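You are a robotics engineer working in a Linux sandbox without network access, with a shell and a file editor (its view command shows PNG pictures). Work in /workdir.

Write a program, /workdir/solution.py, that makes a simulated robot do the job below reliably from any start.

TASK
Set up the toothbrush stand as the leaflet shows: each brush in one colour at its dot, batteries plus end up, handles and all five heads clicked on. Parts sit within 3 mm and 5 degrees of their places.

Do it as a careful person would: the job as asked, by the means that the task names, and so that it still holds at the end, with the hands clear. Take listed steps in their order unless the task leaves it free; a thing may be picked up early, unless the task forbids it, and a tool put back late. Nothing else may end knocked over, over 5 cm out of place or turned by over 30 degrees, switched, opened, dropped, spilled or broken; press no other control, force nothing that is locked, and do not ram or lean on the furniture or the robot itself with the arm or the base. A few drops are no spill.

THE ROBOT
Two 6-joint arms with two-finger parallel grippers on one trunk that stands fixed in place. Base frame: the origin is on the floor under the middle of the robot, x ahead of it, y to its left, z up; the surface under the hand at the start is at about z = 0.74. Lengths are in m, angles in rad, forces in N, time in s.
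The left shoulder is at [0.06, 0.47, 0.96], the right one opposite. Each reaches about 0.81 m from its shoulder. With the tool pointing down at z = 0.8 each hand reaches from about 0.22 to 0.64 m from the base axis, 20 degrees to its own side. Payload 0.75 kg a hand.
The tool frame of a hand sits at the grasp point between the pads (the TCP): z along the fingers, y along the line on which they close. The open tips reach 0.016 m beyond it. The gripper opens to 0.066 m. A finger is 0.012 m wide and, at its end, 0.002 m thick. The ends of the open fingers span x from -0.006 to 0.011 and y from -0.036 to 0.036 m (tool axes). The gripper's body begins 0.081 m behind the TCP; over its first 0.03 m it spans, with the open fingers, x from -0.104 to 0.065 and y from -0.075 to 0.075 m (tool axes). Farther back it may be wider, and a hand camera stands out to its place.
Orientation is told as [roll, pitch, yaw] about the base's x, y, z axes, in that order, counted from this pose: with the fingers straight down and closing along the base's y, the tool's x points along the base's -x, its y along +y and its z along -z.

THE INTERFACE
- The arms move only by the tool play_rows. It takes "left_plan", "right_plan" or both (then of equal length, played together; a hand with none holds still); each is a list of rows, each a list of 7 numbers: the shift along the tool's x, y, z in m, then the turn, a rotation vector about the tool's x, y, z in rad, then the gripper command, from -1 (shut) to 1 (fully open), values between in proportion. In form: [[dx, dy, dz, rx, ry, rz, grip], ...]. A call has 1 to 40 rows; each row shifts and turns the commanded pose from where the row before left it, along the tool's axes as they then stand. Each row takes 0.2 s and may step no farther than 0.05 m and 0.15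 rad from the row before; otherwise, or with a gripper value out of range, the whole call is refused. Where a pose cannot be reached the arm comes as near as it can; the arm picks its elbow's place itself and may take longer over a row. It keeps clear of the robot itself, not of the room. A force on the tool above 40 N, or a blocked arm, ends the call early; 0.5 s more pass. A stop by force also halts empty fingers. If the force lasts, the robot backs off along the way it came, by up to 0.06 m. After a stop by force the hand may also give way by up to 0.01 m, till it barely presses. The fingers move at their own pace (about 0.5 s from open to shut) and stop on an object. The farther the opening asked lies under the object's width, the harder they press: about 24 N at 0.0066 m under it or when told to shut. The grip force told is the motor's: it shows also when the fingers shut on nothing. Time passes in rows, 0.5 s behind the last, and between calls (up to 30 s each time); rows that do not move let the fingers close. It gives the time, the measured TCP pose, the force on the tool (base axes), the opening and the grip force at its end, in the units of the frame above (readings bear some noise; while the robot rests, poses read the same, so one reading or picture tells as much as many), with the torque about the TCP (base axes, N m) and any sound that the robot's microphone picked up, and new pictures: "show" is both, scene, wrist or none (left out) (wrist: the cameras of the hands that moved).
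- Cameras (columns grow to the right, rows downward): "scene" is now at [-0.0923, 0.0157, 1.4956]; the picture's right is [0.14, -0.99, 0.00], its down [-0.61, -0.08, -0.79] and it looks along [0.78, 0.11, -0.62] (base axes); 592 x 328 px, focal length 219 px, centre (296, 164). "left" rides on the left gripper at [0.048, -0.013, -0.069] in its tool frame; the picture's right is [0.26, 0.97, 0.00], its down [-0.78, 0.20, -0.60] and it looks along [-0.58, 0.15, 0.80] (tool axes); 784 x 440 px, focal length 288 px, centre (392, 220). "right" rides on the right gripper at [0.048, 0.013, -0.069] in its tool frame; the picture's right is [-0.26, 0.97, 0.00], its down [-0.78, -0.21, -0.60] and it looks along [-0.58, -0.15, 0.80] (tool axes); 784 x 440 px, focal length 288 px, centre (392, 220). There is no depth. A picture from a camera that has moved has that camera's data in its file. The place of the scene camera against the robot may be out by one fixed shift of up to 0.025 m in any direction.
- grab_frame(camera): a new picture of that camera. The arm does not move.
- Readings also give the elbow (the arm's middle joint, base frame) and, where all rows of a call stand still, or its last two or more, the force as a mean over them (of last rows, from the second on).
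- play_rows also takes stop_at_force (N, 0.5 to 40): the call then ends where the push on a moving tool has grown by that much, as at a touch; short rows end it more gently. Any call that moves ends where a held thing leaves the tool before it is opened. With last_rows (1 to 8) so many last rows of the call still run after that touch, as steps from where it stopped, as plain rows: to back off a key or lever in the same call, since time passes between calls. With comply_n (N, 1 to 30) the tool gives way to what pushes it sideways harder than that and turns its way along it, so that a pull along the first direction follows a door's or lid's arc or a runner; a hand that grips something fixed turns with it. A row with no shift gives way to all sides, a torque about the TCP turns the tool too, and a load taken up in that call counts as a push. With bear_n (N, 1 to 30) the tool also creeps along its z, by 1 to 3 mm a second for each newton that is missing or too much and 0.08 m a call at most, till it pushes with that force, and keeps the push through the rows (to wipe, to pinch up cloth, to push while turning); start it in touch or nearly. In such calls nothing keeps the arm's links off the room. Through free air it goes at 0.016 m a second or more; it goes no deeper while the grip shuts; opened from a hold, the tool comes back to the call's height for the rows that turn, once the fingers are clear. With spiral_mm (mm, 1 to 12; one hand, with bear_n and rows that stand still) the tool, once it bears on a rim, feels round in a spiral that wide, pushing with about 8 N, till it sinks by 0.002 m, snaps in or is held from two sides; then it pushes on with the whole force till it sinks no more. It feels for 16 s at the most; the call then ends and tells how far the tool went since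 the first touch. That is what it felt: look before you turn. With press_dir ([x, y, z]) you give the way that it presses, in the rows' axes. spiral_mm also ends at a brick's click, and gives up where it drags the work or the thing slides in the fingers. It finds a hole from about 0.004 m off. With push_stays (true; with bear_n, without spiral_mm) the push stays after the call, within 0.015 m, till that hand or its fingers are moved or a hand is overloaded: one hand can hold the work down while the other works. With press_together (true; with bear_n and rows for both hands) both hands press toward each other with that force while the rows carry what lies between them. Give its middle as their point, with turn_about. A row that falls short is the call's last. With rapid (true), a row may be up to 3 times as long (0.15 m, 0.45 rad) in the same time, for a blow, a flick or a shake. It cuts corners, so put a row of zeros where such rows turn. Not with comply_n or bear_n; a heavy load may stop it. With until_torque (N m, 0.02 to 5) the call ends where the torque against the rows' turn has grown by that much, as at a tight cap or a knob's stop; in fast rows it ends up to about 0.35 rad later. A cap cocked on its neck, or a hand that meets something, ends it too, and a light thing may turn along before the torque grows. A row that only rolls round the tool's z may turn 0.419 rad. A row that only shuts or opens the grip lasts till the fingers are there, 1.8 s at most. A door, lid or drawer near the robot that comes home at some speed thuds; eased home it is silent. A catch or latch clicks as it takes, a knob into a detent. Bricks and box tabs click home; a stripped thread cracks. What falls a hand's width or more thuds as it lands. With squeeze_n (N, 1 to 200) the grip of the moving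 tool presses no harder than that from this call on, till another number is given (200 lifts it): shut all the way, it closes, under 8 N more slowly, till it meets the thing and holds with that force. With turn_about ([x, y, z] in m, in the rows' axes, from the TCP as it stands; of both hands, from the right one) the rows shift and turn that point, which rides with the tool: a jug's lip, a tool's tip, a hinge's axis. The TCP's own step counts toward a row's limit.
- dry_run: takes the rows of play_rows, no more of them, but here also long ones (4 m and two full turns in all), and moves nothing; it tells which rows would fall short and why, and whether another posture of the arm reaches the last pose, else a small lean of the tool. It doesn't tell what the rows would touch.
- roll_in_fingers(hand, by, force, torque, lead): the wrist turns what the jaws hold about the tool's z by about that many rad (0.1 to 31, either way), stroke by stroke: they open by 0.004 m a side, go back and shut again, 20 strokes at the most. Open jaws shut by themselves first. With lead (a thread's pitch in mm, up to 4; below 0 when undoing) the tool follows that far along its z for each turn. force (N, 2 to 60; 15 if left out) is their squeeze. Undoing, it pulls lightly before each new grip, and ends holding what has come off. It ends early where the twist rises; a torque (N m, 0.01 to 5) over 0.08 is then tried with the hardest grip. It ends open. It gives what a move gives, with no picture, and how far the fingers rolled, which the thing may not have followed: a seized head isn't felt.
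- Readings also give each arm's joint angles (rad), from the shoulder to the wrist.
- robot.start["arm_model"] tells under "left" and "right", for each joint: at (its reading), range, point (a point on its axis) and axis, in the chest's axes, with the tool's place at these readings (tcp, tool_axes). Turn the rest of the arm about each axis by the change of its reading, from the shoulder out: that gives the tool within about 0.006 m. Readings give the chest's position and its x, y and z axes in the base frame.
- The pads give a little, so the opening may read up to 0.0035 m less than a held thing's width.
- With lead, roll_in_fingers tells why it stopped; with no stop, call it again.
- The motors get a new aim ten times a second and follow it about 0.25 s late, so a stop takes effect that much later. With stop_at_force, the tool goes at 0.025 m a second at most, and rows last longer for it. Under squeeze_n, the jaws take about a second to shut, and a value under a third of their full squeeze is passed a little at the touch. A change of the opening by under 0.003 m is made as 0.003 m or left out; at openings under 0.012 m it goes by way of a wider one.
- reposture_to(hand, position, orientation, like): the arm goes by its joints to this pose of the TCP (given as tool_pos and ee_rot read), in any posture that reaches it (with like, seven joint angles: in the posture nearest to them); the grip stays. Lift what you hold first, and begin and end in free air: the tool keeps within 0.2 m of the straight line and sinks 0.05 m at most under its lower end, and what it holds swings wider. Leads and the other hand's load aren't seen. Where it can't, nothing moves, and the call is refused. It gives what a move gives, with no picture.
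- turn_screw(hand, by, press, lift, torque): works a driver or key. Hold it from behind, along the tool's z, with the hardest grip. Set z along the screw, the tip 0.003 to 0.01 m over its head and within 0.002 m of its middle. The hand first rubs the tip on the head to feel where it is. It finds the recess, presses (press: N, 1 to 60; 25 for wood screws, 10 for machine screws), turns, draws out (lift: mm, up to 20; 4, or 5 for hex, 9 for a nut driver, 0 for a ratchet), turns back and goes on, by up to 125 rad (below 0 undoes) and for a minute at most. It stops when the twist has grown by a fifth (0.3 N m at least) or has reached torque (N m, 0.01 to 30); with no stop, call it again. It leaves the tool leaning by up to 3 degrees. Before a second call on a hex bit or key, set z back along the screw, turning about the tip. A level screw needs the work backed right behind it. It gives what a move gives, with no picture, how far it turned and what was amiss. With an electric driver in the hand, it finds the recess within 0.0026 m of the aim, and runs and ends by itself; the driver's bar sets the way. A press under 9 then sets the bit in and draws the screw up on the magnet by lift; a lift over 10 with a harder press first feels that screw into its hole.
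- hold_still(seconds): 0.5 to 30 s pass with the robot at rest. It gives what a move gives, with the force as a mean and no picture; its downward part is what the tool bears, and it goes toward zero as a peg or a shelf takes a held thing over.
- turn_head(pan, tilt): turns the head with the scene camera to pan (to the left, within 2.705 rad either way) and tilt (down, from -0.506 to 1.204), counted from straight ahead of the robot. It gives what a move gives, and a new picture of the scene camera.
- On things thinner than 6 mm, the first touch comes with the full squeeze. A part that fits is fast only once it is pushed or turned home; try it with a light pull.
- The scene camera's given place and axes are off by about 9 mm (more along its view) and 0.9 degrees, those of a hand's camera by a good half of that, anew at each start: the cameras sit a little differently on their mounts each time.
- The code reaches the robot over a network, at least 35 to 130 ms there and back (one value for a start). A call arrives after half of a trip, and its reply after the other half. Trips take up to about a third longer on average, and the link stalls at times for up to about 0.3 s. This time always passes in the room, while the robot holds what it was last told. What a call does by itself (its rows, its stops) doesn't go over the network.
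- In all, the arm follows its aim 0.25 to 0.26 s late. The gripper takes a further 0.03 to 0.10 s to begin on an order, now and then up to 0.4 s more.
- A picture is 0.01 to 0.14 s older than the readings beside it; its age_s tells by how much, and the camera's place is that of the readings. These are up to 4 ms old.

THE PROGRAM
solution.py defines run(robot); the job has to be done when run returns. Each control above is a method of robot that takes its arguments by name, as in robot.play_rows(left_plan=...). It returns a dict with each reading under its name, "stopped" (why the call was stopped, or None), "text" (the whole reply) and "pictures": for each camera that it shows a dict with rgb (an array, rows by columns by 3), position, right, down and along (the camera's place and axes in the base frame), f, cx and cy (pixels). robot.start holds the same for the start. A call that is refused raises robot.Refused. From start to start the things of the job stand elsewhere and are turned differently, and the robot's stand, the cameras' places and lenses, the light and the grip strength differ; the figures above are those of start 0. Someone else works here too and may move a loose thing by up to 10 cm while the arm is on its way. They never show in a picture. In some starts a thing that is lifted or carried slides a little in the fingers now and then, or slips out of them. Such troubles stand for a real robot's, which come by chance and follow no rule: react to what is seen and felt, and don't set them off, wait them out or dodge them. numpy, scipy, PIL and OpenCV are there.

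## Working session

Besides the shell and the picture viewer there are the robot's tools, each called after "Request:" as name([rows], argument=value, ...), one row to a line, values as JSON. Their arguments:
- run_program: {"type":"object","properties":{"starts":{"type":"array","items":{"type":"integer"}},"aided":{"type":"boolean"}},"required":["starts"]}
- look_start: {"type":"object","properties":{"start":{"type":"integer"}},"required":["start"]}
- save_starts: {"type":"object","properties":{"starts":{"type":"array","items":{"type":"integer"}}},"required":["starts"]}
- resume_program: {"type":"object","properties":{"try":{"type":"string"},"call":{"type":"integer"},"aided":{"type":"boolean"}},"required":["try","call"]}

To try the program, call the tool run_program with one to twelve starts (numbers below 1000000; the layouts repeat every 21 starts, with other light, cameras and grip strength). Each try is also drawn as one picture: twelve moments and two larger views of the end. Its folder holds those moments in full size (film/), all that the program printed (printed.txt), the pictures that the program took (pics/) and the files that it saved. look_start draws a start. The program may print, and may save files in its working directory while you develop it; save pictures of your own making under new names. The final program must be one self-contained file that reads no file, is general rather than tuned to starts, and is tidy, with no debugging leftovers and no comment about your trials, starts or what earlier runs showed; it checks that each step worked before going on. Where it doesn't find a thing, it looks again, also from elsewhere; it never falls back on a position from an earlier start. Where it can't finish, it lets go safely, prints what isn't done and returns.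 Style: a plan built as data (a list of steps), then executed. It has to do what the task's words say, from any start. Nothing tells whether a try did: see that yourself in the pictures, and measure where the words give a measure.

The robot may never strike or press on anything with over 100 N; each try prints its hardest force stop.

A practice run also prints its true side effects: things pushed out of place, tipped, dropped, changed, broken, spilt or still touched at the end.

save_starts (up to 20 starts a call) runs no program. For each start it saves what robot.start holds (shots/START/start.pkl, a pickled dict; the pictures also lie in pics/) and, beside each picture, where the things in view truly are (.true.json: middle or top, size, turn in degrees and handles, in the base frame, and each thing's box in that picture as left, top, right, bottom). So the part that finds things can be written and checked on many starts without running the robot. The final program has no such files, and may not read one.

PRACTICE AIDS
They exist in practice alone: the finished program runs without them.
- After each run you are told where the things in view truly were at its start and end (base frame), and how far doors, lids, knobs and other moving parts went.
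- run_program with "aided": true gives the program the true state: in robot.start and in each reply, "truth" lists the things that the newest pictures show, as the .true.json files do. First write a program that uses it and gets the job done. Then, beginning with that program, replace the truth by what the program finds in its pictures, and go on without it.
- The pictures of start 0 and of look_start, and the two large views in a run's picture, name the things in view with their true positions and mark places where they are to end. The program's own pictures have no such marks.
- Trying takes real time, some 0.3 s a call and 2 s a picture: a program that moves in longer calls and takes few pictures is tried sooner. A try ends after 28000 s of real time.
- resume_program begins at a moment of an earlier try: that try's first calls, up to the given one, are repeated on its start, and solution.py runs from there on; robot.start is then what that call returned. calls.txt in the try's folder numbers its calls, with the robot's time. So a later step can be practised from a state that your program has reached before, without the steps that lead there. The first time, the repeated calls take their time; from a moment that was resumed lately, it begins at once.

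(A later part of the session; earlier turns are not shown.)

View /workdir/view/a.png

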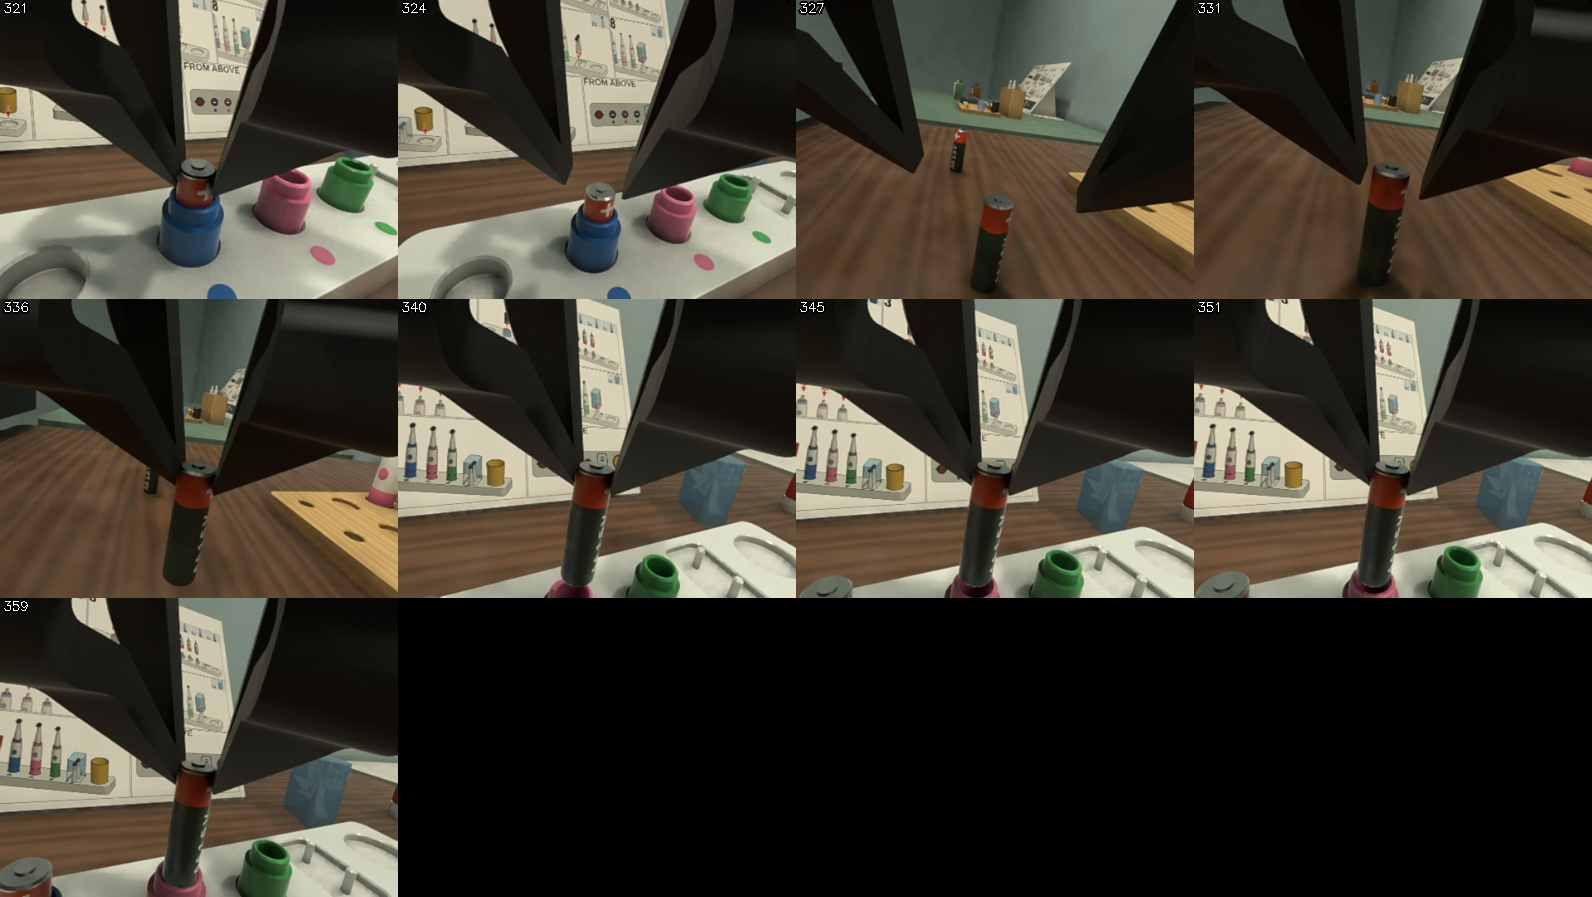

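```bash
cd /workdir; wc -l src/* tools/*.py; cat /tmp/e1.py; cat build.py; cat src/10_geometry.py src/20_shapes.py
```

```text
   106 src/10_geometry.py
   183 src/20_shapes.py
   111 src/30_arm.py
   320 src/40_vision.py
   296 src/50_hand.py
   125 src/60_world.py
   359 src/65_eyes.py
   136 src/70_grasps.py
    46 src/75_plan.py
   148 src/78_slide.py
   377 src/80_work.py
   199 src/90_job.py
    15 tools/a_.py
    27 tools/base.py
    41 tools/cal0.py
     8 tools/cal1.py
    14 tools/col0.py
    29 tools/col1.py
    75 tools/core0.py
    15 tools/crop.py
     8 tools/db0.py
     4 tools/db1.py
   134 tools/dbg.py
    15 tools/e11.py
    12 tools/e12.py
    62 tools/feas.py
    38 tools/hull.py
    26 tools/kin.py
    10 tools/mont.py
    23 tools/prof.py
    14 tools/show.py
  2405 tools/sol.py
    59 tools/stand0.py
    29 tools/stand1.py
    25 tools/stand2.py
    17 tools/stiff.py
     6 tools/t1.py
     8 tools/t10.py
    10 tools/t11.py
     4 tools/t12.py
    10 tools/t13.py
    29 tools/t14.py
     9 tools/t15.py
    18 tools/t16.py
    12 tools/t17.py
    29 tools/t18.py
     8 tools/t19.py
     6 tools/t2.py
     7 tools/t20.py
    14 tools/t3.py
    25 tools/t4.py
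     9 tools/t5.py
    37 tools/t6.py
    16 tools/t7.py
    30 tools/t8.py
     5 tools/t9.py
    25 tools/top.py
    35 tools/vis0.py
    11 tools/x1.py
     8 tools/x2.py
    28 tools/x3.py
    22 tools/x4.py
     8 tools/x5.py
    31 tools/x_log.py
  5971 total
import re
def sub(f,a,b,n=1):
    s=open('/workdir/src/'+f).read();assert s.count(a)>=1,(f,a);assert n==0 or s.count(a)==n,(f,a,s.count(a));open('/workdir/src/'+f,'w').write(s.replace(a,b))
import glob,sys
txt=''.join(open(f).read() for f in sorted(glob.glob('/workdir/src/[0-9]*.py')))
import re
txt=re.sub(r'\n{4,}','\n\n\n',txt).rstrip()+'\n'
open('/workdir/tools/sol.py','w').write(txt)
for f in sys.argv[1:]: txt+='\n\n'+open(f).read()
open('/workdir/solution.py','w').write(txt)
print(txt.count('\n'),'lines')
"""Sets up the toothbrush stand as its leaflet shows.

The hand cameras find every thing by fitting its known shape to the pictures.
Views of the stand calibrate both arms.  The stand is slid to where both arms
reach all of it, and the parts are then put on in the order of the leaflet,
each one steered by camera, pushed home and checked.

Lengths are in metres and angles in radians, except in the shape tables (mm).
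A pose is a 4 x 4 matrix.
"""
import copy
import itertools
from dataclasses import dataclass, field, replace

import cv2
import numpy as np
from scipy.spatial.distance import cdist
from scipy.spatial.transform import Rotation

# ---------------------------------------------------------------- geometry

MM = 0.001
DEG = np.pi / 180
TABLE = 0.74
X, Y, Z = np.eye(3)


class Trouble(Exception):
    """A step did not work out."""


def turn(vector):
    """Rotation matrix of a rotation vector."""
    return cv2.Rodrigues(np.asarray(vector, float))[0]


def turn_vector(matrix):
    return Rotation.from_matrix(matrix).as_rotvec()


def frame(position=(0, 0, 0), rotation=np.eye(3)):
    pose = np.eye(4)
    pose[:3, :3], pose[:3, 3] = rotation, position
    return pose


def level(x, y, z, yaw=0.0):
    """An upright pose."""
    return frame((x, y, z), turn(Z * yaw))


def yaw_of(pose):
    return np.arctan2(pose[1, 0], pose[0, 0])


def wrap(angle, period=2 * np.pi):
    return (angle + period / 2) % period - period / 2


def invert(pose):
    return frame(-pose[:3, 3] @ pose[:3, :3], pose[:3, :3].T)


def carry(pose, points):
    """Points of a frame, told in its parent frame."""
    return points @ pose[:3, :3].T + pose[:3, 3]


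def localise(pose, points):
    """Points of the parent frame, told in the frame."""
    return (points - pose[:3, 3]) @ pose[:3, :3]


def shifted(pose, shift):
    moved = pose.copy()
    moved[..., :3, 3] += shift
    return moved


def nudged(pose, step):
    """The pose shifted by step[:3] and turned about its origin by step[3:]."""
    return frame(pose[:3, 3] + step[:3], turn(step[3:]) @ pose[:3, :3])


def step_between(start, end):
    """The step that nudges one pose into another."""
    return np.r_[end[:3, 3] - start[:3, 3],
                 turn_vector(end[:3, :3] @ start[:3, :3].T)]


def length(vectors):
    return np.linalg.norm(vectors, axis=-1)


def unit(vectors):
    return vectors / (length(vectors)[..., None] + 1e-12)


def angle_between(a, b):
    return np.arccos(np.clip(unit(a) @ unit(b), -1, 1))


def ramp(value, low, high):
    """0 at low, 1 at high, straight in between."""
    return np.clip((value - low) / (high - low), 0, 1)


# ------------------------------------------------------------------ shapes

class Loft:
    """A solid given by rounded-rectangle sections along its z axis.

    A section is (z, radius, colour) or (z, (half x, half y, corner), colour),
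    in mm; the colour is that of the surface from there to the next section.
    """

    def __init__(self, sections, place=np.eye(4), centres=((0, 0),)):
        self.place = place
        self.centres = np.pad(np.resize(centres, (len(sections), 2)) * MM,
                              ((1, 1), (0, 0)), "edge")
        self.flat = sections[0][0] == sections[-1][0]
        sections = [(sections[0][0], 0, sections[0][2]), *sections,
                    (sections[-1][0], 0, None)]
        self.z = np.array([s[0] for s in sections]) * MM
        self.size = np.array([np.ones(3) * s[1] for s in sections]) * MM
        self.colours = [s[2] for s in sections[:-1]]
        straight = self.size[:, :2] - self.size[:, 2:]
        angles, corners = [], []
        signs = np.array([(1, -1), (1, 1), (-1, 1), (-1, -1), (1, -1)])
        for side in range(4):
            count = int(straight[:, 1 - side % 2].max() / (2 * MM))
            for share in (np.arange(count) + 0.5) / max(count, 1):
                angles.append(side * np.pi / 2)
                corners.append(signs[side] + share * (signs[side + 1] - signs[side]))
            for share in np.linspace(0, 1, 13)[:None if straight.any() else -1]:
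                angles.append((side + share) * np.pi / 2)
                corners.append(signs[side + 1])
        out = np.c_[np.cos(angles), np.sin(angles)]
        rings = self.centres[:, None] + straight[:, None] * corners + self.size[:, None, 2:] * out
        self.rings = np.dstack([rings, self.z[:, None] + 0 * rings[..., 0]])
        self.along = np.c_[-out[:, 1], out[:, 0], 0 * out[:, 0]]
        self.rise = np.diff(self.rings, axis=0)
        self.normals = unit(np.cross(self.along, self.rise))

    def distance(self, points):
        """Distance to the solid (below zero inside), from points of its owner."""
        points = localise(self.place, points)
        z = self.z[1:-1] + 1e-7 * np.arange(len(self.z) - 2)
        half_x, half_y, corner, x, y = (np.interp(points[..., 2], z, column)
                                        for column in np.c_[self.size, self.centres][1:-1].T)
        dx = np.abs(points[..., 0] - x) - half_x + corner
        dy = np.abs(points[..., 1] - y) - half_y + corner
        side = (np.hypot(np.maximum(dx, 0), np.maximum(dy, 0))
                + np.minimum(np.maximum(dx, dy), 0) - corner)
        end = np.maximum(z[0] - points[..., 2], points[..., 2] - z[-1])
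        return (np.hypot(np.maximum(side, 0), np.maximum(end, 0))
                + np.minimum(np.maximum(side, end), 0))

    def outline(self, eye, spacing):
        """Edges seen from the eye, as (colour, points, tangents, inward)."""
        eye = localise(self.place, eye)
        facing = (self.normals * (eye - self.rings[:-1])).sum(-1)
        front = facing > 0
        edges = []
        for k, colour in enumerate(self.colours):
            if self.z[k + 1] - self.z[k] > 2 * MM:
                for i in np.flatnonzero(front[k] != np.roll(front[k], 1)):
                    share = facing[k, i] / (facing[k, i] - facing[k, i - 1])
                    foot, rise, normal = (a[k, i] + share * (a[k, i - 1] - a[k, i])
                                          for a in (self.rings, self.rise, self.normals))
                    count = max(1, int(length(rise) / spacing))
                    points = foot + (np.arange(count)[:, None] + 0.5) / count * rise
                    edges.append((colour, points, rise + 0 * points, -normal + 0 * points))
            if k:
                ring = self.rings[k]
                run = np.cumsum(length(ring - np.roll(ring, 1, axis=0))) // spacing
                picked = run != np.roll(run, 1)
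                below, above = self.colours[k - 1], colour
                convex = (self.rise[k] * self.normals[k - 1]).sum(-1) < -1e-6
                seam = front[k - 1] & front[k] & (below != above)
                lower = front[k - 1] & ~front[k] & convex
                upper = ~front[k - 1] & front[k] & (convex | self.flat)
                if above in PLAIN:
                    lower = lower | seam
                else:
                    upper = upper | seam
                edges.append((below, *(a[lower & picked] for a in
                                       (ring, self.along, -self.rise[k - 1]))))
                edges.append((above, *(a[upper & picked] for a in
                                       (ring, self.along, self.rise[k]))))
        rotation = self.place[:3, :3].T
        return [(colour, carry(self.place, points), along @ rotation, inward @ rotation)
                for colour, points, along, inward in edges if colour and len(points)]


class Shape:
    """The lofts of one thing; flat ones are marks on its surface."""

    def __init__(self, *lofts):
        self.lofts = lofts
        self.solids = [loft for loft in lofts if not loft.flat]
        self.skin = np.vstack([carry(loft.place, loft.rings[1:-1].reshape(-1, 3))
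                               for loft in self.solids])
        self.low, self.high = self.skin.min(0), self.skin.max(0)
        self.middle = (self.low + self.high) / 2
        self.radius = length(self.skin - self.middle).max()
        self.height = self.high[2]

    def distance(self, points):
        return np.min([loft.distance(points) for loft in self.solids], axis=0)


def mark(size, colour, x, y, z, rotation=np.eye(3)):
    return Loft([(0, size, colour)], frame(np.array([x, y, z]) * MM, rotation))


PLAIN = ("white", "steel", "black", "shade")
FRONT = turn(X * np.pi / 2)
COLOURS = ("blue", "pink", "green")
STAND_TOP = 27
SOCKET_X = {"tube": -157.5, "blue": -100, "pink": -45, "green": 10, "hood": 71.5, "cup": 146}
PEG_Y = 15
HANDLE_HOLES = [level(x * MM, 57.5 * MM, 6 * MM) for x in (-56, 0, 56)]
HEAD_PEGS = [level(x * MM, 28 * MM, 12 * MM) for x in (-80, -40, 0, 40, 80)]
RING_POSTS = [level(x * MM, -28 * MM, 20 * MM) for x in (-56, 0, 56)]

STAND = Shape(
    Loft([(0, (190, 42.5, 14), "side"), (STAND_TOP, (190, 42.5, 14), "white")]),
    *[mark(5.25, colour, SOCKET_X[colour], -29, STAND_TOP) for colour in COLOURS])
HANDLE_BOARD = Shape(Loft([(0, (85, 87.5, 8), "shade"), (18, (85, 87.5, 8), "wood")]))
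PEG_BOARD = Shape(Loft([(0, (100, 50, 4), "shade"), (12, (100, 50, 4), "wood")]))
LEAFLET = Shape(Loft([(0, (215, 5, 1), "white"), (280, (215, 25, 1), "white")],
                     centres=[(0, 3), (0, 100)]))
BATTERY = Shape(Loft([(0, 7.15, "black"), (36, 7.15, "red"), (49, 7.15, "steel")]))
HEAD = Shape(
    Loft([(0, 7.25, "white"), (10, 7.25, "white"), (55, 3.5, "white"), (60, 3.5, "white")]),
    Loft([(-2.5, 6.5, "white"), (3, 6.5, "white"), (3, 5.7, "white"), (10.5, 5.7, "shade")],
         frame(Z * 65.5 * MM, FRONT)))
HOOD = Shape(Loft([(0, (20, 33, 7), "clear"), (85, (20, 33, 7), "clear")]))
TUBE = Shape(Loft([(0, 14, "white"), (21, 14, "red"), (122, (21, 1, 1), "red")]))
CUP = Shape(Loft([(0, 25, "yellow"), (82, 28.75, "yellow")]))


def case_shape(colour):
    return Shape(Loft([(0, 13, colour), (36, 13, colour), (36, 10.25, colour),
                       (44, 10.25, colour)]))


def handle_shape(colour):
    return Shape(Loft([(0, 13.2, colour), (28, 13.2, "white"), (45, 13.2, "white"),
                       (82, 11.3, "white"), (82, 5.8, "white"), (89, 5.8, "white"),
                       (89, 3, "steel"), (108, 3, "steel")]),
                 mark((5.5, 7.5, 5.5), colour, 0, -13.6, 48, FRONT))


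def ring_shape(colour):
    return Shape(Loft([(0, 10.8, colour), (8, 10.8, colour)]))


@dataclass(eq=False)
class Thing:
    """A thing on the map; one that rides on a board or the stand has a seat on it."""
    name: str
    kind: str
    shape: Shape
    colour: str
    pose: np.ndarray = None
    carrier: "Thing" = None
    seat: np.ndarray = None

    def at(self, pose):
        """The same thing in another pose."""
        return replace(self, pose=pose)

    @property
    def seated(self):
        return self.carrier is not None and self.carrier.kind == "stand"

    @property
    def upright(self):
        return self.pose[2, 2] > np.cos(12 * DEG)

    @property
    def middle(self):
        return carry(self.pose, self.shape.middle)

    def distance(self, points):
        return self.shape.distance(localise(self.pose, points))
```

```bash
cd /workdir; cat src/30_arm.py src/50_hand.py
```

```text
# -------------------------------------------------------------- kinematics

UPPER_ARM = np.array([0.05955, 0, 0.3])
FOREARM = 0.3
HAND_LENGTH = 0.1998
POINTING_DOWN = np.diag([-1.0, 1.0, -1.0])
JOINT_RANGE = np.array([[-2.1, -1.78, 0.37, -2.3, 0.12, -3.03], [2.1, 1.215, 2.98, 2.3, 2.18, 3.03]])
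JOINT_RESERVE = np.array([0.08, -0.02, 0.08, 0.08, 0.08, 0.08])


def tool_pose(position, azimuth, tilt):
    """The tool with level jaws, leaning by tilt so that it points out along azimuth."""
    return frame(position, turn(Z * azimuth) @ turn(Y * -tilt) @ POINTING_DOWN)


class Arm:
    """Joints: waist, shoulder, elbow, forearm roll, wrist pitch, wrist roll."""

    def __init__(self, side):
        self.sign = 1 if side == "left" else -1
        self.shoulder = np.array([0.06, 0.47 * self.sign, 0.96])
        self.sense = np.array([-1, 1, 1, -1, 1, -1]) if side == "left" else np.ones(6)
        self.offsets = np.zeros(6)

    def chain(self, joints):
        """The tool's pose, and a point and the axis of each joint."""
        rotation, point, points, axes = np.eye(3), self.shoulder, [], []
        links = (0 * Z, UPPER_ARM, FOREARM * Z, 0 * Z, 0 * Z, HAND_LENGTH * Z)
        for angle, axis, link in zip(joints, (Z, Y, Y, Z, Y, Z), links):
            points.append(point)
            axes.append(rotation @ axis)
            rotation = rotation @ turn(axis * angle)
            point = point + rotation @ link
        return frame(point, rotation), np.array(points), np.array(axes)

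    def tool(self, joints):
        return self.chain(joints)[0]

    def jacobian(self, joints):
        tool, points, axes = self.chain(joints)
        return np.vstack([np.cross(axes, tool[:3, 3] - points).T, axes.T])

    def joints(self, tools):
        """Elbow-up joint angles for one tool pose or many."""
        wrist = tools[..., :3, 3] - HAND_LENGTH * tools[..., :3, 2] - self.shoulder
        upper, lean = length(UPPER_ARM), np.arctan2(UPPER_ARM[0], UPPER_ARM[2])
        bend = np.arccos(np.clip((length(wrist) ** 2 - upper ** 2 - FOREARM ** 2)
                                 / (2 * upper * FOREARM), -1, 1))
        waist = np.arctan2(wrist[..., 1], wrist[..., 0])
        shoulder = (np.arctan2(length(wrist[..., :2]), wrist[..., 2]) - lean
                    - np.arctan2(FOREARM * np.sin(bend), upper + FOREARM * np.cos(bend)))
        elbow = bend + lean
        forearm = Rotation.from_euler("ZY", np.stack([waist, shoulder + elbow], -1))
        rest = np.swapaxes(forearm.as_matrix(), -1, -2) @ tools[..., :3, :3]
        return np.stack([waist, shoulder, elbow,
                         np.arctan2(rest[..., 1, 2], rest[..., 0, 2]),
                         np.arccos(np.clip(rest[..., 2, 2], -1, 1)),
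                         np.arctan2(rest[..., 2, 1], -rest[..., 2, 0])], -1)

    def leeway(self, tools):
        """How far the joints for these poses are from their useful limits."""
        joints, (low, high) = self.joints(tools) - self.offsets, JOINT_RANGE
        return (np.minimum(joints - low, high - joints) - JOINT_RESERVE).min(-1)


# Finger sections in the tool frame, mm: z, lowest and highest x, and how far
# its inner and outer face lie beyond half the opening.
FINGER = np.array([(15.7, -1.3, 8.8, 0, 1.8), (8, -4, 10.3, 0.7, 5.2), (0, -6.8, 11.9, 1.5, 8.7),
                   (-9, -10, 13.7, 2.3, 12.6), (-18, -13.1, 15.5, 3.2, 16.5),
                   (-32, -20, 19, 4.5, 22), (-44, -25, 26, 5, 25), (-56, -30, 32, 3, 27),
                   (-72, -22, 22, 0, 27)]) * MM
# Balls that fill the gripper's body, mm: xs, ys, zs, radius.
BODY = [((-16, 0, 16), np.linspace(-64, 64, 11), (-91,), 13),
        ((36, 52), (-16, 0, 16), (-84,), 14),
        ((-24, 0), (-16, 16), (-120,), 20),
        ((-50, -75), (-12, 12), (-128,), 16),
        ((-100,), (-12, 12), (-118,), 18),
        ((0,), (0,), (-155, -185, -210), 32)]
FULL_OPEN = 0.066


def finger_points(opening, side):
    """Corners of one finger's sections in the tool frame."""
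    return np.array([(x, side * (opening / 2 + y), z) for z, *spans in FINGER
                     for x in spans[:2] for y in spans[2:]])


def fingertips(opening):
    """The straight-edged ends of both fingers as a shape in the tool frame."""
    ends, lofts = FINGER[[4, 0]] / MM, []
    for side in (-1, 1):
        lofts.append(Loft(
            [(z, ((high - low) / 2, (outer - inner) / 2, 0.1), "finger")
             for z, low, high, inner, outer in ends],
            centres=[((low + high) / 2, side * (opening / MM + inner + outer) / 2)
                     for z, low, high, inner, outer in ends]))
        lofts[-1].colours[0] = None
    return Shape(*lofts)


def gripper_balls(opening):
    """Rows of (x, y, z, radius) that stand for the gripper."""
    balls = [(x, side * (opening / 2 + y), z, 0) for z, low, high, inner, outer in FINGER
             for x in np.linspace(low, high, 2 + int((high - low) / 0.014))
             for y in np.linspace(inner, outer, 2 + int((outer - inner) / 0.014))
             for side in (-1, 1)]
    balls += [np.array([*centre, radius]) * MM for *spans, radius in BODY
              for centre in itertools.product(*spans)]
    return np.array(balls)


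# ------------------------------------------------------------------- hands

CAMERA_MOUNT = {
    "left": frame((0.0478, -0.0128, -0.0697), turn((-0.5436, -0.4187, 1.2645))),
    "right": frame((0.0478, 0.0128, -0.0697), turn((-0.4485, -0.5825, 1.7595)))}
STIFFNESS = np.array([130.0, 210.0, 210.0, 100.0, 150.0, 50.0])
# How far a command lies from its joint when that moves down or up, in rad.
SLACK = np.array([[-3, -31, -17, -3, -8, -3], [3, -5, 1, 3, 4, 3]]) * 1e-3
FAST, GENTLE, SLOW = 0.04, 0.015, 0.003
READ_JOINTS = [0, 1, 3, 4, 5, 6]
WHITE = 195.0


class Stopped(Trouble):
    """The robot ended a move early."""


class Hand:
    """One arm, steered joint by joint so that friction and sag are made up for."""

    def __init__(self, robot, side):
        self.robot, self.side, self.arm = robot, side, Arm(side)
        self.reply = robot.start
        self.mount = CAMERA_MOUNT[side]
        self.white = np.ones(3) * WHITE
        self.slack = SLACK.copy()
        self.way = np.zeros(6)
        self.command = self.aim = self.reading
        self.jaw = FULL_OPEN
        self.parked, self.astray, self.sounds = False, False, ""
        self.load = self.grip = self.hold = self.width = self.match = self.open_view = None

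    @property
    def reading(self):
        """The motors' angles, refined by the more finely told position of the tool."""
        angles = np.array(self.reply[self.side + "_joint angles"])[READ_JOINTS] * self.arm.sense
        rest = self.reply[self.side + "_tool_pos"] - self.arm.tool(angles)[:3, 3]
        return angles + np.linalg.lstsq(self.arm.jacobian(angles)[:3], rest, rcond=0.05)[0]

    @property
    def joints(self):
        return self.reading + self.arm.offsets

    @property
    def tool(self):
        """Where the tool is."""
        return self.arm.tool(self.joints)

    @property
    def goal(self):
        """Where the tool was last sent."""
        return self.arm.tool(self.aim + self.arm.offsets)

    @property
    def opening(self):
        return self.reply[self.side + "_opening"]

    def lag(self):
        """What a command needs beyond its aim, given the way each joint last went."""
        return self.slack.mean(0) + self.way * (self.slack[1] - self.slack[0]) / 2

    def play(self, commands, **options):
        """Sends joint commands as rows."""
        grip = float(np.clip(2 * self.jaw / FULL_OPEN - 1, -1, 1))
        rows, joints = [], self.command
        before = self.arm.tool(joints)
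        for command in commands:
            pieces = int(np.abs(command - joints).sum() / 0.05) + 1
            ends = np.linspace(joints, command, pieces + 1)[1:]
            for number, end in enumerate(ends, 1):
                step = invert(before) @ self.arm.tool(end)
                ahead = invert(before) @ self.arm.tool(ends[min(number, pieces - 1)])
                if (number == pieces or length(ahead[:3, 3]) > 0.048
                        or length(turn_vector(ahead[:3, :3])) > 0.145):
                    rows.append([*step[:3, 3].tolist(), *turn_vector(step[:3, :3]).tolist(), grip])
                    before = self.arm.tool(end)
            joints = command
        self.command = joints
        for first in range(0, len(rows), 40):
            self.reply = self.robot.play_rows(**{self.side + "_plan": rows[first:first + 40]},
                                              **options)
            self.sounds += str(self.reply.get("heard", ""))
            if self.reply["stopped"]:
                self.command, self.way = self.reading, np.zeros(6)
                self.aim, self.astray = self.command, True
                raise Stopped(f"the {self.side} hand was stopped: {self.reply['stopped']}")

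    def commands(self, path, pace):
        """Joint commands that take the arm through true joint angles at a pace a row."""
        path = np.vstack([self.aim, np.array(path) - self.arm.offsets])
        tools = [self.arm.tool(joints) for joints in path]
        steps = np.array([step_between(a, b) for a, b in zip(tools, tools[1:])])
        run = np.cumsum(np.r_[0, np.maximum(length(steps[:, :3]), 0.33 * length(steps[:, 3:]))
                              + 1e-9])
        marks = np.linspace(0, run[-1], int(run[-1] / pace) + 2)[1:]
        commands, anchor = [], self.aim
        for self.aim in np.array([np.interp(marks, run, column) for column in path.T]).T:
            moved = self.aim - anchor
            turned = (np.abs(moved) > 0.0015) | (moved * self.way > 0)
            self.way = np.where(turned, np.sign(moved), self.way)
            anchor = np.where(turned, self.aim, anchor)
            commands.append(self.aim + self.lag())
        self.parked = False
        return commands

    def line(self, start, end, stride=0.01):
        """Joint angles along a straight move of the tool."""
        step = step_between(start, end)
        shares = np.linspace(0, 1, int(length(step * [1, 1, 1, 0.2, 0.2, 0.2]) / stride) + 2)
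        joints = self.arm.joints(np.array([nudged(start, share * step) for share in shares[1:]]))
        return np.clip(joints, *(JOINT_RANGE + self.arm.offsets))

    def slide(self, tool, pace=GENTLE):
        commands = self.commands(self.line(self.goal, tool), pace)
        self.play(commands + commands[-1:])

    def learn(self, gain):
        """Mends the slack of each joint's present way by how far it missed its aim."""
        change = gain * np.clip(self.aim - self.reading, -0.012, 0.012)
        self.slack += change * (0.75 + 0.25 * np.outer((-1, 1), self.way))

    def settle(self, tool, way=-Z, tolerance=0.8 * MM, tries=3):
        """Comes to a pose along a way, every joint ending on a known side of its slack."""
        goal = self.arm.joints(tool)
        rate = np.linalg.solve(self.arm.jacobian(goal), np.r_[way, 0, 0, 0])
        sign = np.where(np.abs(rate) < 0.15, 1, np.sign(rate))
        back = goal - sign * np.maximum(np.abs(rate) * 0.01, 0.008)
        for number in range(tries):
            commands = self.commands([back], GENTLE)
            commands += commands[-1:] + self.commands([goal], SLOW)
            self.play(commands + commands[-1:])
            self.learn(0.5 if number else 0.8)
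            miss = self.tool[:3, 3] - tool[:3, 3]
            if length(np.cross(miss, way)) < tolerance and abs(miss @ way) < 2.5 * MM:
                break

    def ease(self, command, rows):
        """Changes the command evenly over some rows, and waits for the arm."""
        self.play([*np.linspace(self.command, command, rows + 1)[1:], command])

    def push(self, tool, force):
        """Heads for a pose near by, with a force on top of the arm's own pull."""
        self.commands(self.line(self.goal, tool), SLOW)
        extra = self.arm.jacobian(self.joints)[:3].T @ force / STIFFNESS
        self.way = np.where(np.abs(extra) > 0.015, np.sign(extra), self.way)
        self.ease(self.aim + self.lag() + extra, 3)

    def haul(self, path):
        """Pulls something heavy through joint angles, adding what the arm gives."""
        commands = self.commands(path, 0.006)
        self.play(commands + commands[-1:] * 2)
        for _ in range(3):
            if length(step_between(self.tool, self.goal)[:3]) > 0.006:
                self.ease(self.command + 0.7 * (self.aim - self.reading), 8)

    def relax(self):
        """Stops pushing, without moving."""
        self.aim, self.way = self.reading, np.zeros(6)
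        end = self.aim + self.lag()
        self.ease(end, 2 + int(length(end - self.command) / 0.02))

    def set_jaw(self, opening, squeeze=200):
        self.jaw = min(opening, FULL_OPEN)
        self.play([self.command] * (3 if opening else 6), squeeze_n=squeeze)

    def reposture(self, tool):
        """Goes to a pose in free air, and makes the command known again."""
        self.aim, self.way = self.arm.joints(tool), np.zeros(6)
        self.command, self.astray = self.aim, False
        like = np.insert(self.aim * self.arm.sense, 2, 0)
        angles = Rotation.from_matrix(tool[:3, :3] @ POINTING_DOWN).as_euler("xyz")
        self.reply = self.robot.reposture_to(hand=self.side, position=tool[:3, 3].tolist(),
                                             orientation=angles.tolist(), like=like.tolist())

    def look(self):
        picture = self.robot.grab_frame(camera=self.side)["pictures"][self.side]
        return self.view(picture, self.reading, self.opening)

    def view(self, picture, reading, opening):
        view = View(picture, self.camera(reading), self.white)
        view.hand, view.reading, view.opening = self, reading, opening
        view.tool = self.arm.tool(reading + self.arm.offsets)
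        view.hide_fingers(view.tool, opening)
        if opening > 0.9 * FULL_OPEN:
            self.open_view = view
        return view

    def camera(self, reading):
        return self.arm.tool(reading + self.arm.offsets) @ self.mount


# ------------------------------------------------------------- calibration

def loosened(information, noise):
    """An information matrix with a further covariance of noise on top."""
    return np.linalg.solve(np.eye(len(noise)) + information @ noise, information)


class Calibration:
    """Finds joint offsets and camera mounts from sightings of the resting stand."""

    SPREAD = np.r_[[0.04] * 6, [4 * MM] * 3, [0.5 * DEG] * 3]
    READING_NOISE = 0.001

    def __init__(self, hands):
        self.hands = hands
        self.errors = np.zeros((len(hands), 12))
        self.places, self.sightings, self.mounts = [], [], []

    def new_place(self, pose):
        self.places.append(np.r_[pose[:2, 3], yaw_of(pose)])

    @property
    def place(self):
        x, y, yaw = self.places[-1]
        return level(x, y, TABLE, yaw)

    @staticmethod
    def slopes(hand, joints, point):
        """How a pose seen at a point is nudged by each of a hand's twelve errors."""
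        tool, pivots, axes = hand.arm.chain(joints)
        pivots = np.vstack([pivots, [(tool @ hand.mount)[:3, 3]] * 3])
        axes = np.vstack([axes, tool[:3, :3].T])
        turns = np.vstack([np.cross(axes, point - pivots).T, axes.T])
        return np.c_[turns[:, :6], np.vstack([tool[:3, :3], np.zeros((3, 3))]), turns[:, 6:]]

    def note(self, view, found):
        slopes = self.slopes(view.hand, view.reading + view.hand.arm.offsets, found.pose[:3, 3])
        noise = (slopes[:, :6] @ slopes[:, :6].T * self.READING_NOISE ** 2
                 + np.linalg.inv(doubt(0.2, 0.04)))
        self.sightings.append((view.hand, view.reading, len(self.places) - 1,
                               invert(view.pose) @ found.pose, loosened(found.information, noise)))

    def note_fingers(self, hand, views):
        """Takes in where a camera sits, from the fingers in the mean of its pictures."""
        mean = dict(views[0].picture, rgb=np.mean([view.raw for view in views], axis=0))
        fingers = Thing("fingers", "fingers", fingertips(views[0].opening), "finger", np.eye(4))
        found = fit(fingers, [View(mean, hand.mount, hand.white)], doubt(5, 0.7), 30)
        if found.match > 0.55:
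            lever = np.eye(6)
            lever[:3, 3:] = np.cross(np.eye(3), hand.mount[:3, 3])
            weight = loosened(found.information, np.linalg.inv(doubt(0.2, 0.3)))
            errors = step_between(CAMERA_MOUNT[hand.side], invert(found.pose) @ hand.mount)
            self.mounts.append((self.hands.index(hand), errors, lever.T @ weight @ lever))

    def add(self, view, found):
        self.note(view, found)
        self.solve()

    def solve(self):
        for _ in range(4):
            self.improve()

    def improve(self):
        size = self.errors.size
        normal = np.diag(np.r_[np.tile(self.SPREAD ** -2.0, len(self.hands)),
                               np.ones(3 * len(self.places))])
        pull = -normal @ np.r_[self.errors.ravel(), np.zeros(3 * len(self.places))]
        for number, errors, weight in self.mounts:
            span = slice(12 * number + 6, 12 * number + 12)
            normal[span, span] += weight
            pull[span] += weight @ (errors - self.errors[number, 6:])
        self.misses = []
        for hand, reading, place, seen, weight in self.sightings:
            x, y, yaw = self.places[place]
            pose = hand.camera(reading) @ seen
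            miss = step_between(pose, level(x, y, TABLE, yaw))
            slopes = np.zeros((6, len(pull)))
            first = 12 * self.hands.index(hand)
            slopes[:, first:first + 12] = self.slopes(hand, reading + hand.arm.offsets, pose[:3, 3])
            slopes[[0, 1, 5], size + 3 * place + np.arange(3)] = -1
            self.misses.append(miss @ weight @ miss)
            weight = weight / (1 + self.misses[-1] / 20)
            normal += slopes.T @ weight @ slopes
            pull += slopes.T @ weight @ miss
        change = np.linalg.solve(normal, pull)
        self.errors += change[:size].reshape(self.errors.shape)
        self.places = list(self.places + change[size:].reshape(-1, 3))
        for hand, errors in zip(self.hands, self.errors):
            hand.arm.offsets = errors[:6].copy()
            hand.mount = nudged(CAMERA_MOUNT[hand.side], errors[6:])

    def telling(self, hand, tools, point, count):
        """Those of the tool poses whose views together tell most about the errors."""
        slopes = [np.c_[self.slopes(hand, hand.arm.joints(tool), point), np.eye(6)[:, [0, 1, 5]]]
                  for tool in tools]
        gains = np.array([slope.T @ doubt(1.5, 0.3) @ slope for slope in slopes])
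        known, chosen = np.diag(np.r_[self.SPREAD ** -2.0, 1, 1, 1]), []
        for _ in range(min(count, len(tools))):
            worth = np.linalg.slogdet(known + gains)[1]
            worth[chosen] = -np.inf
            chosen.append(int(worth.argmax()))
            known = known + gains[chosen[-1]]
        return tools[chosen]
```

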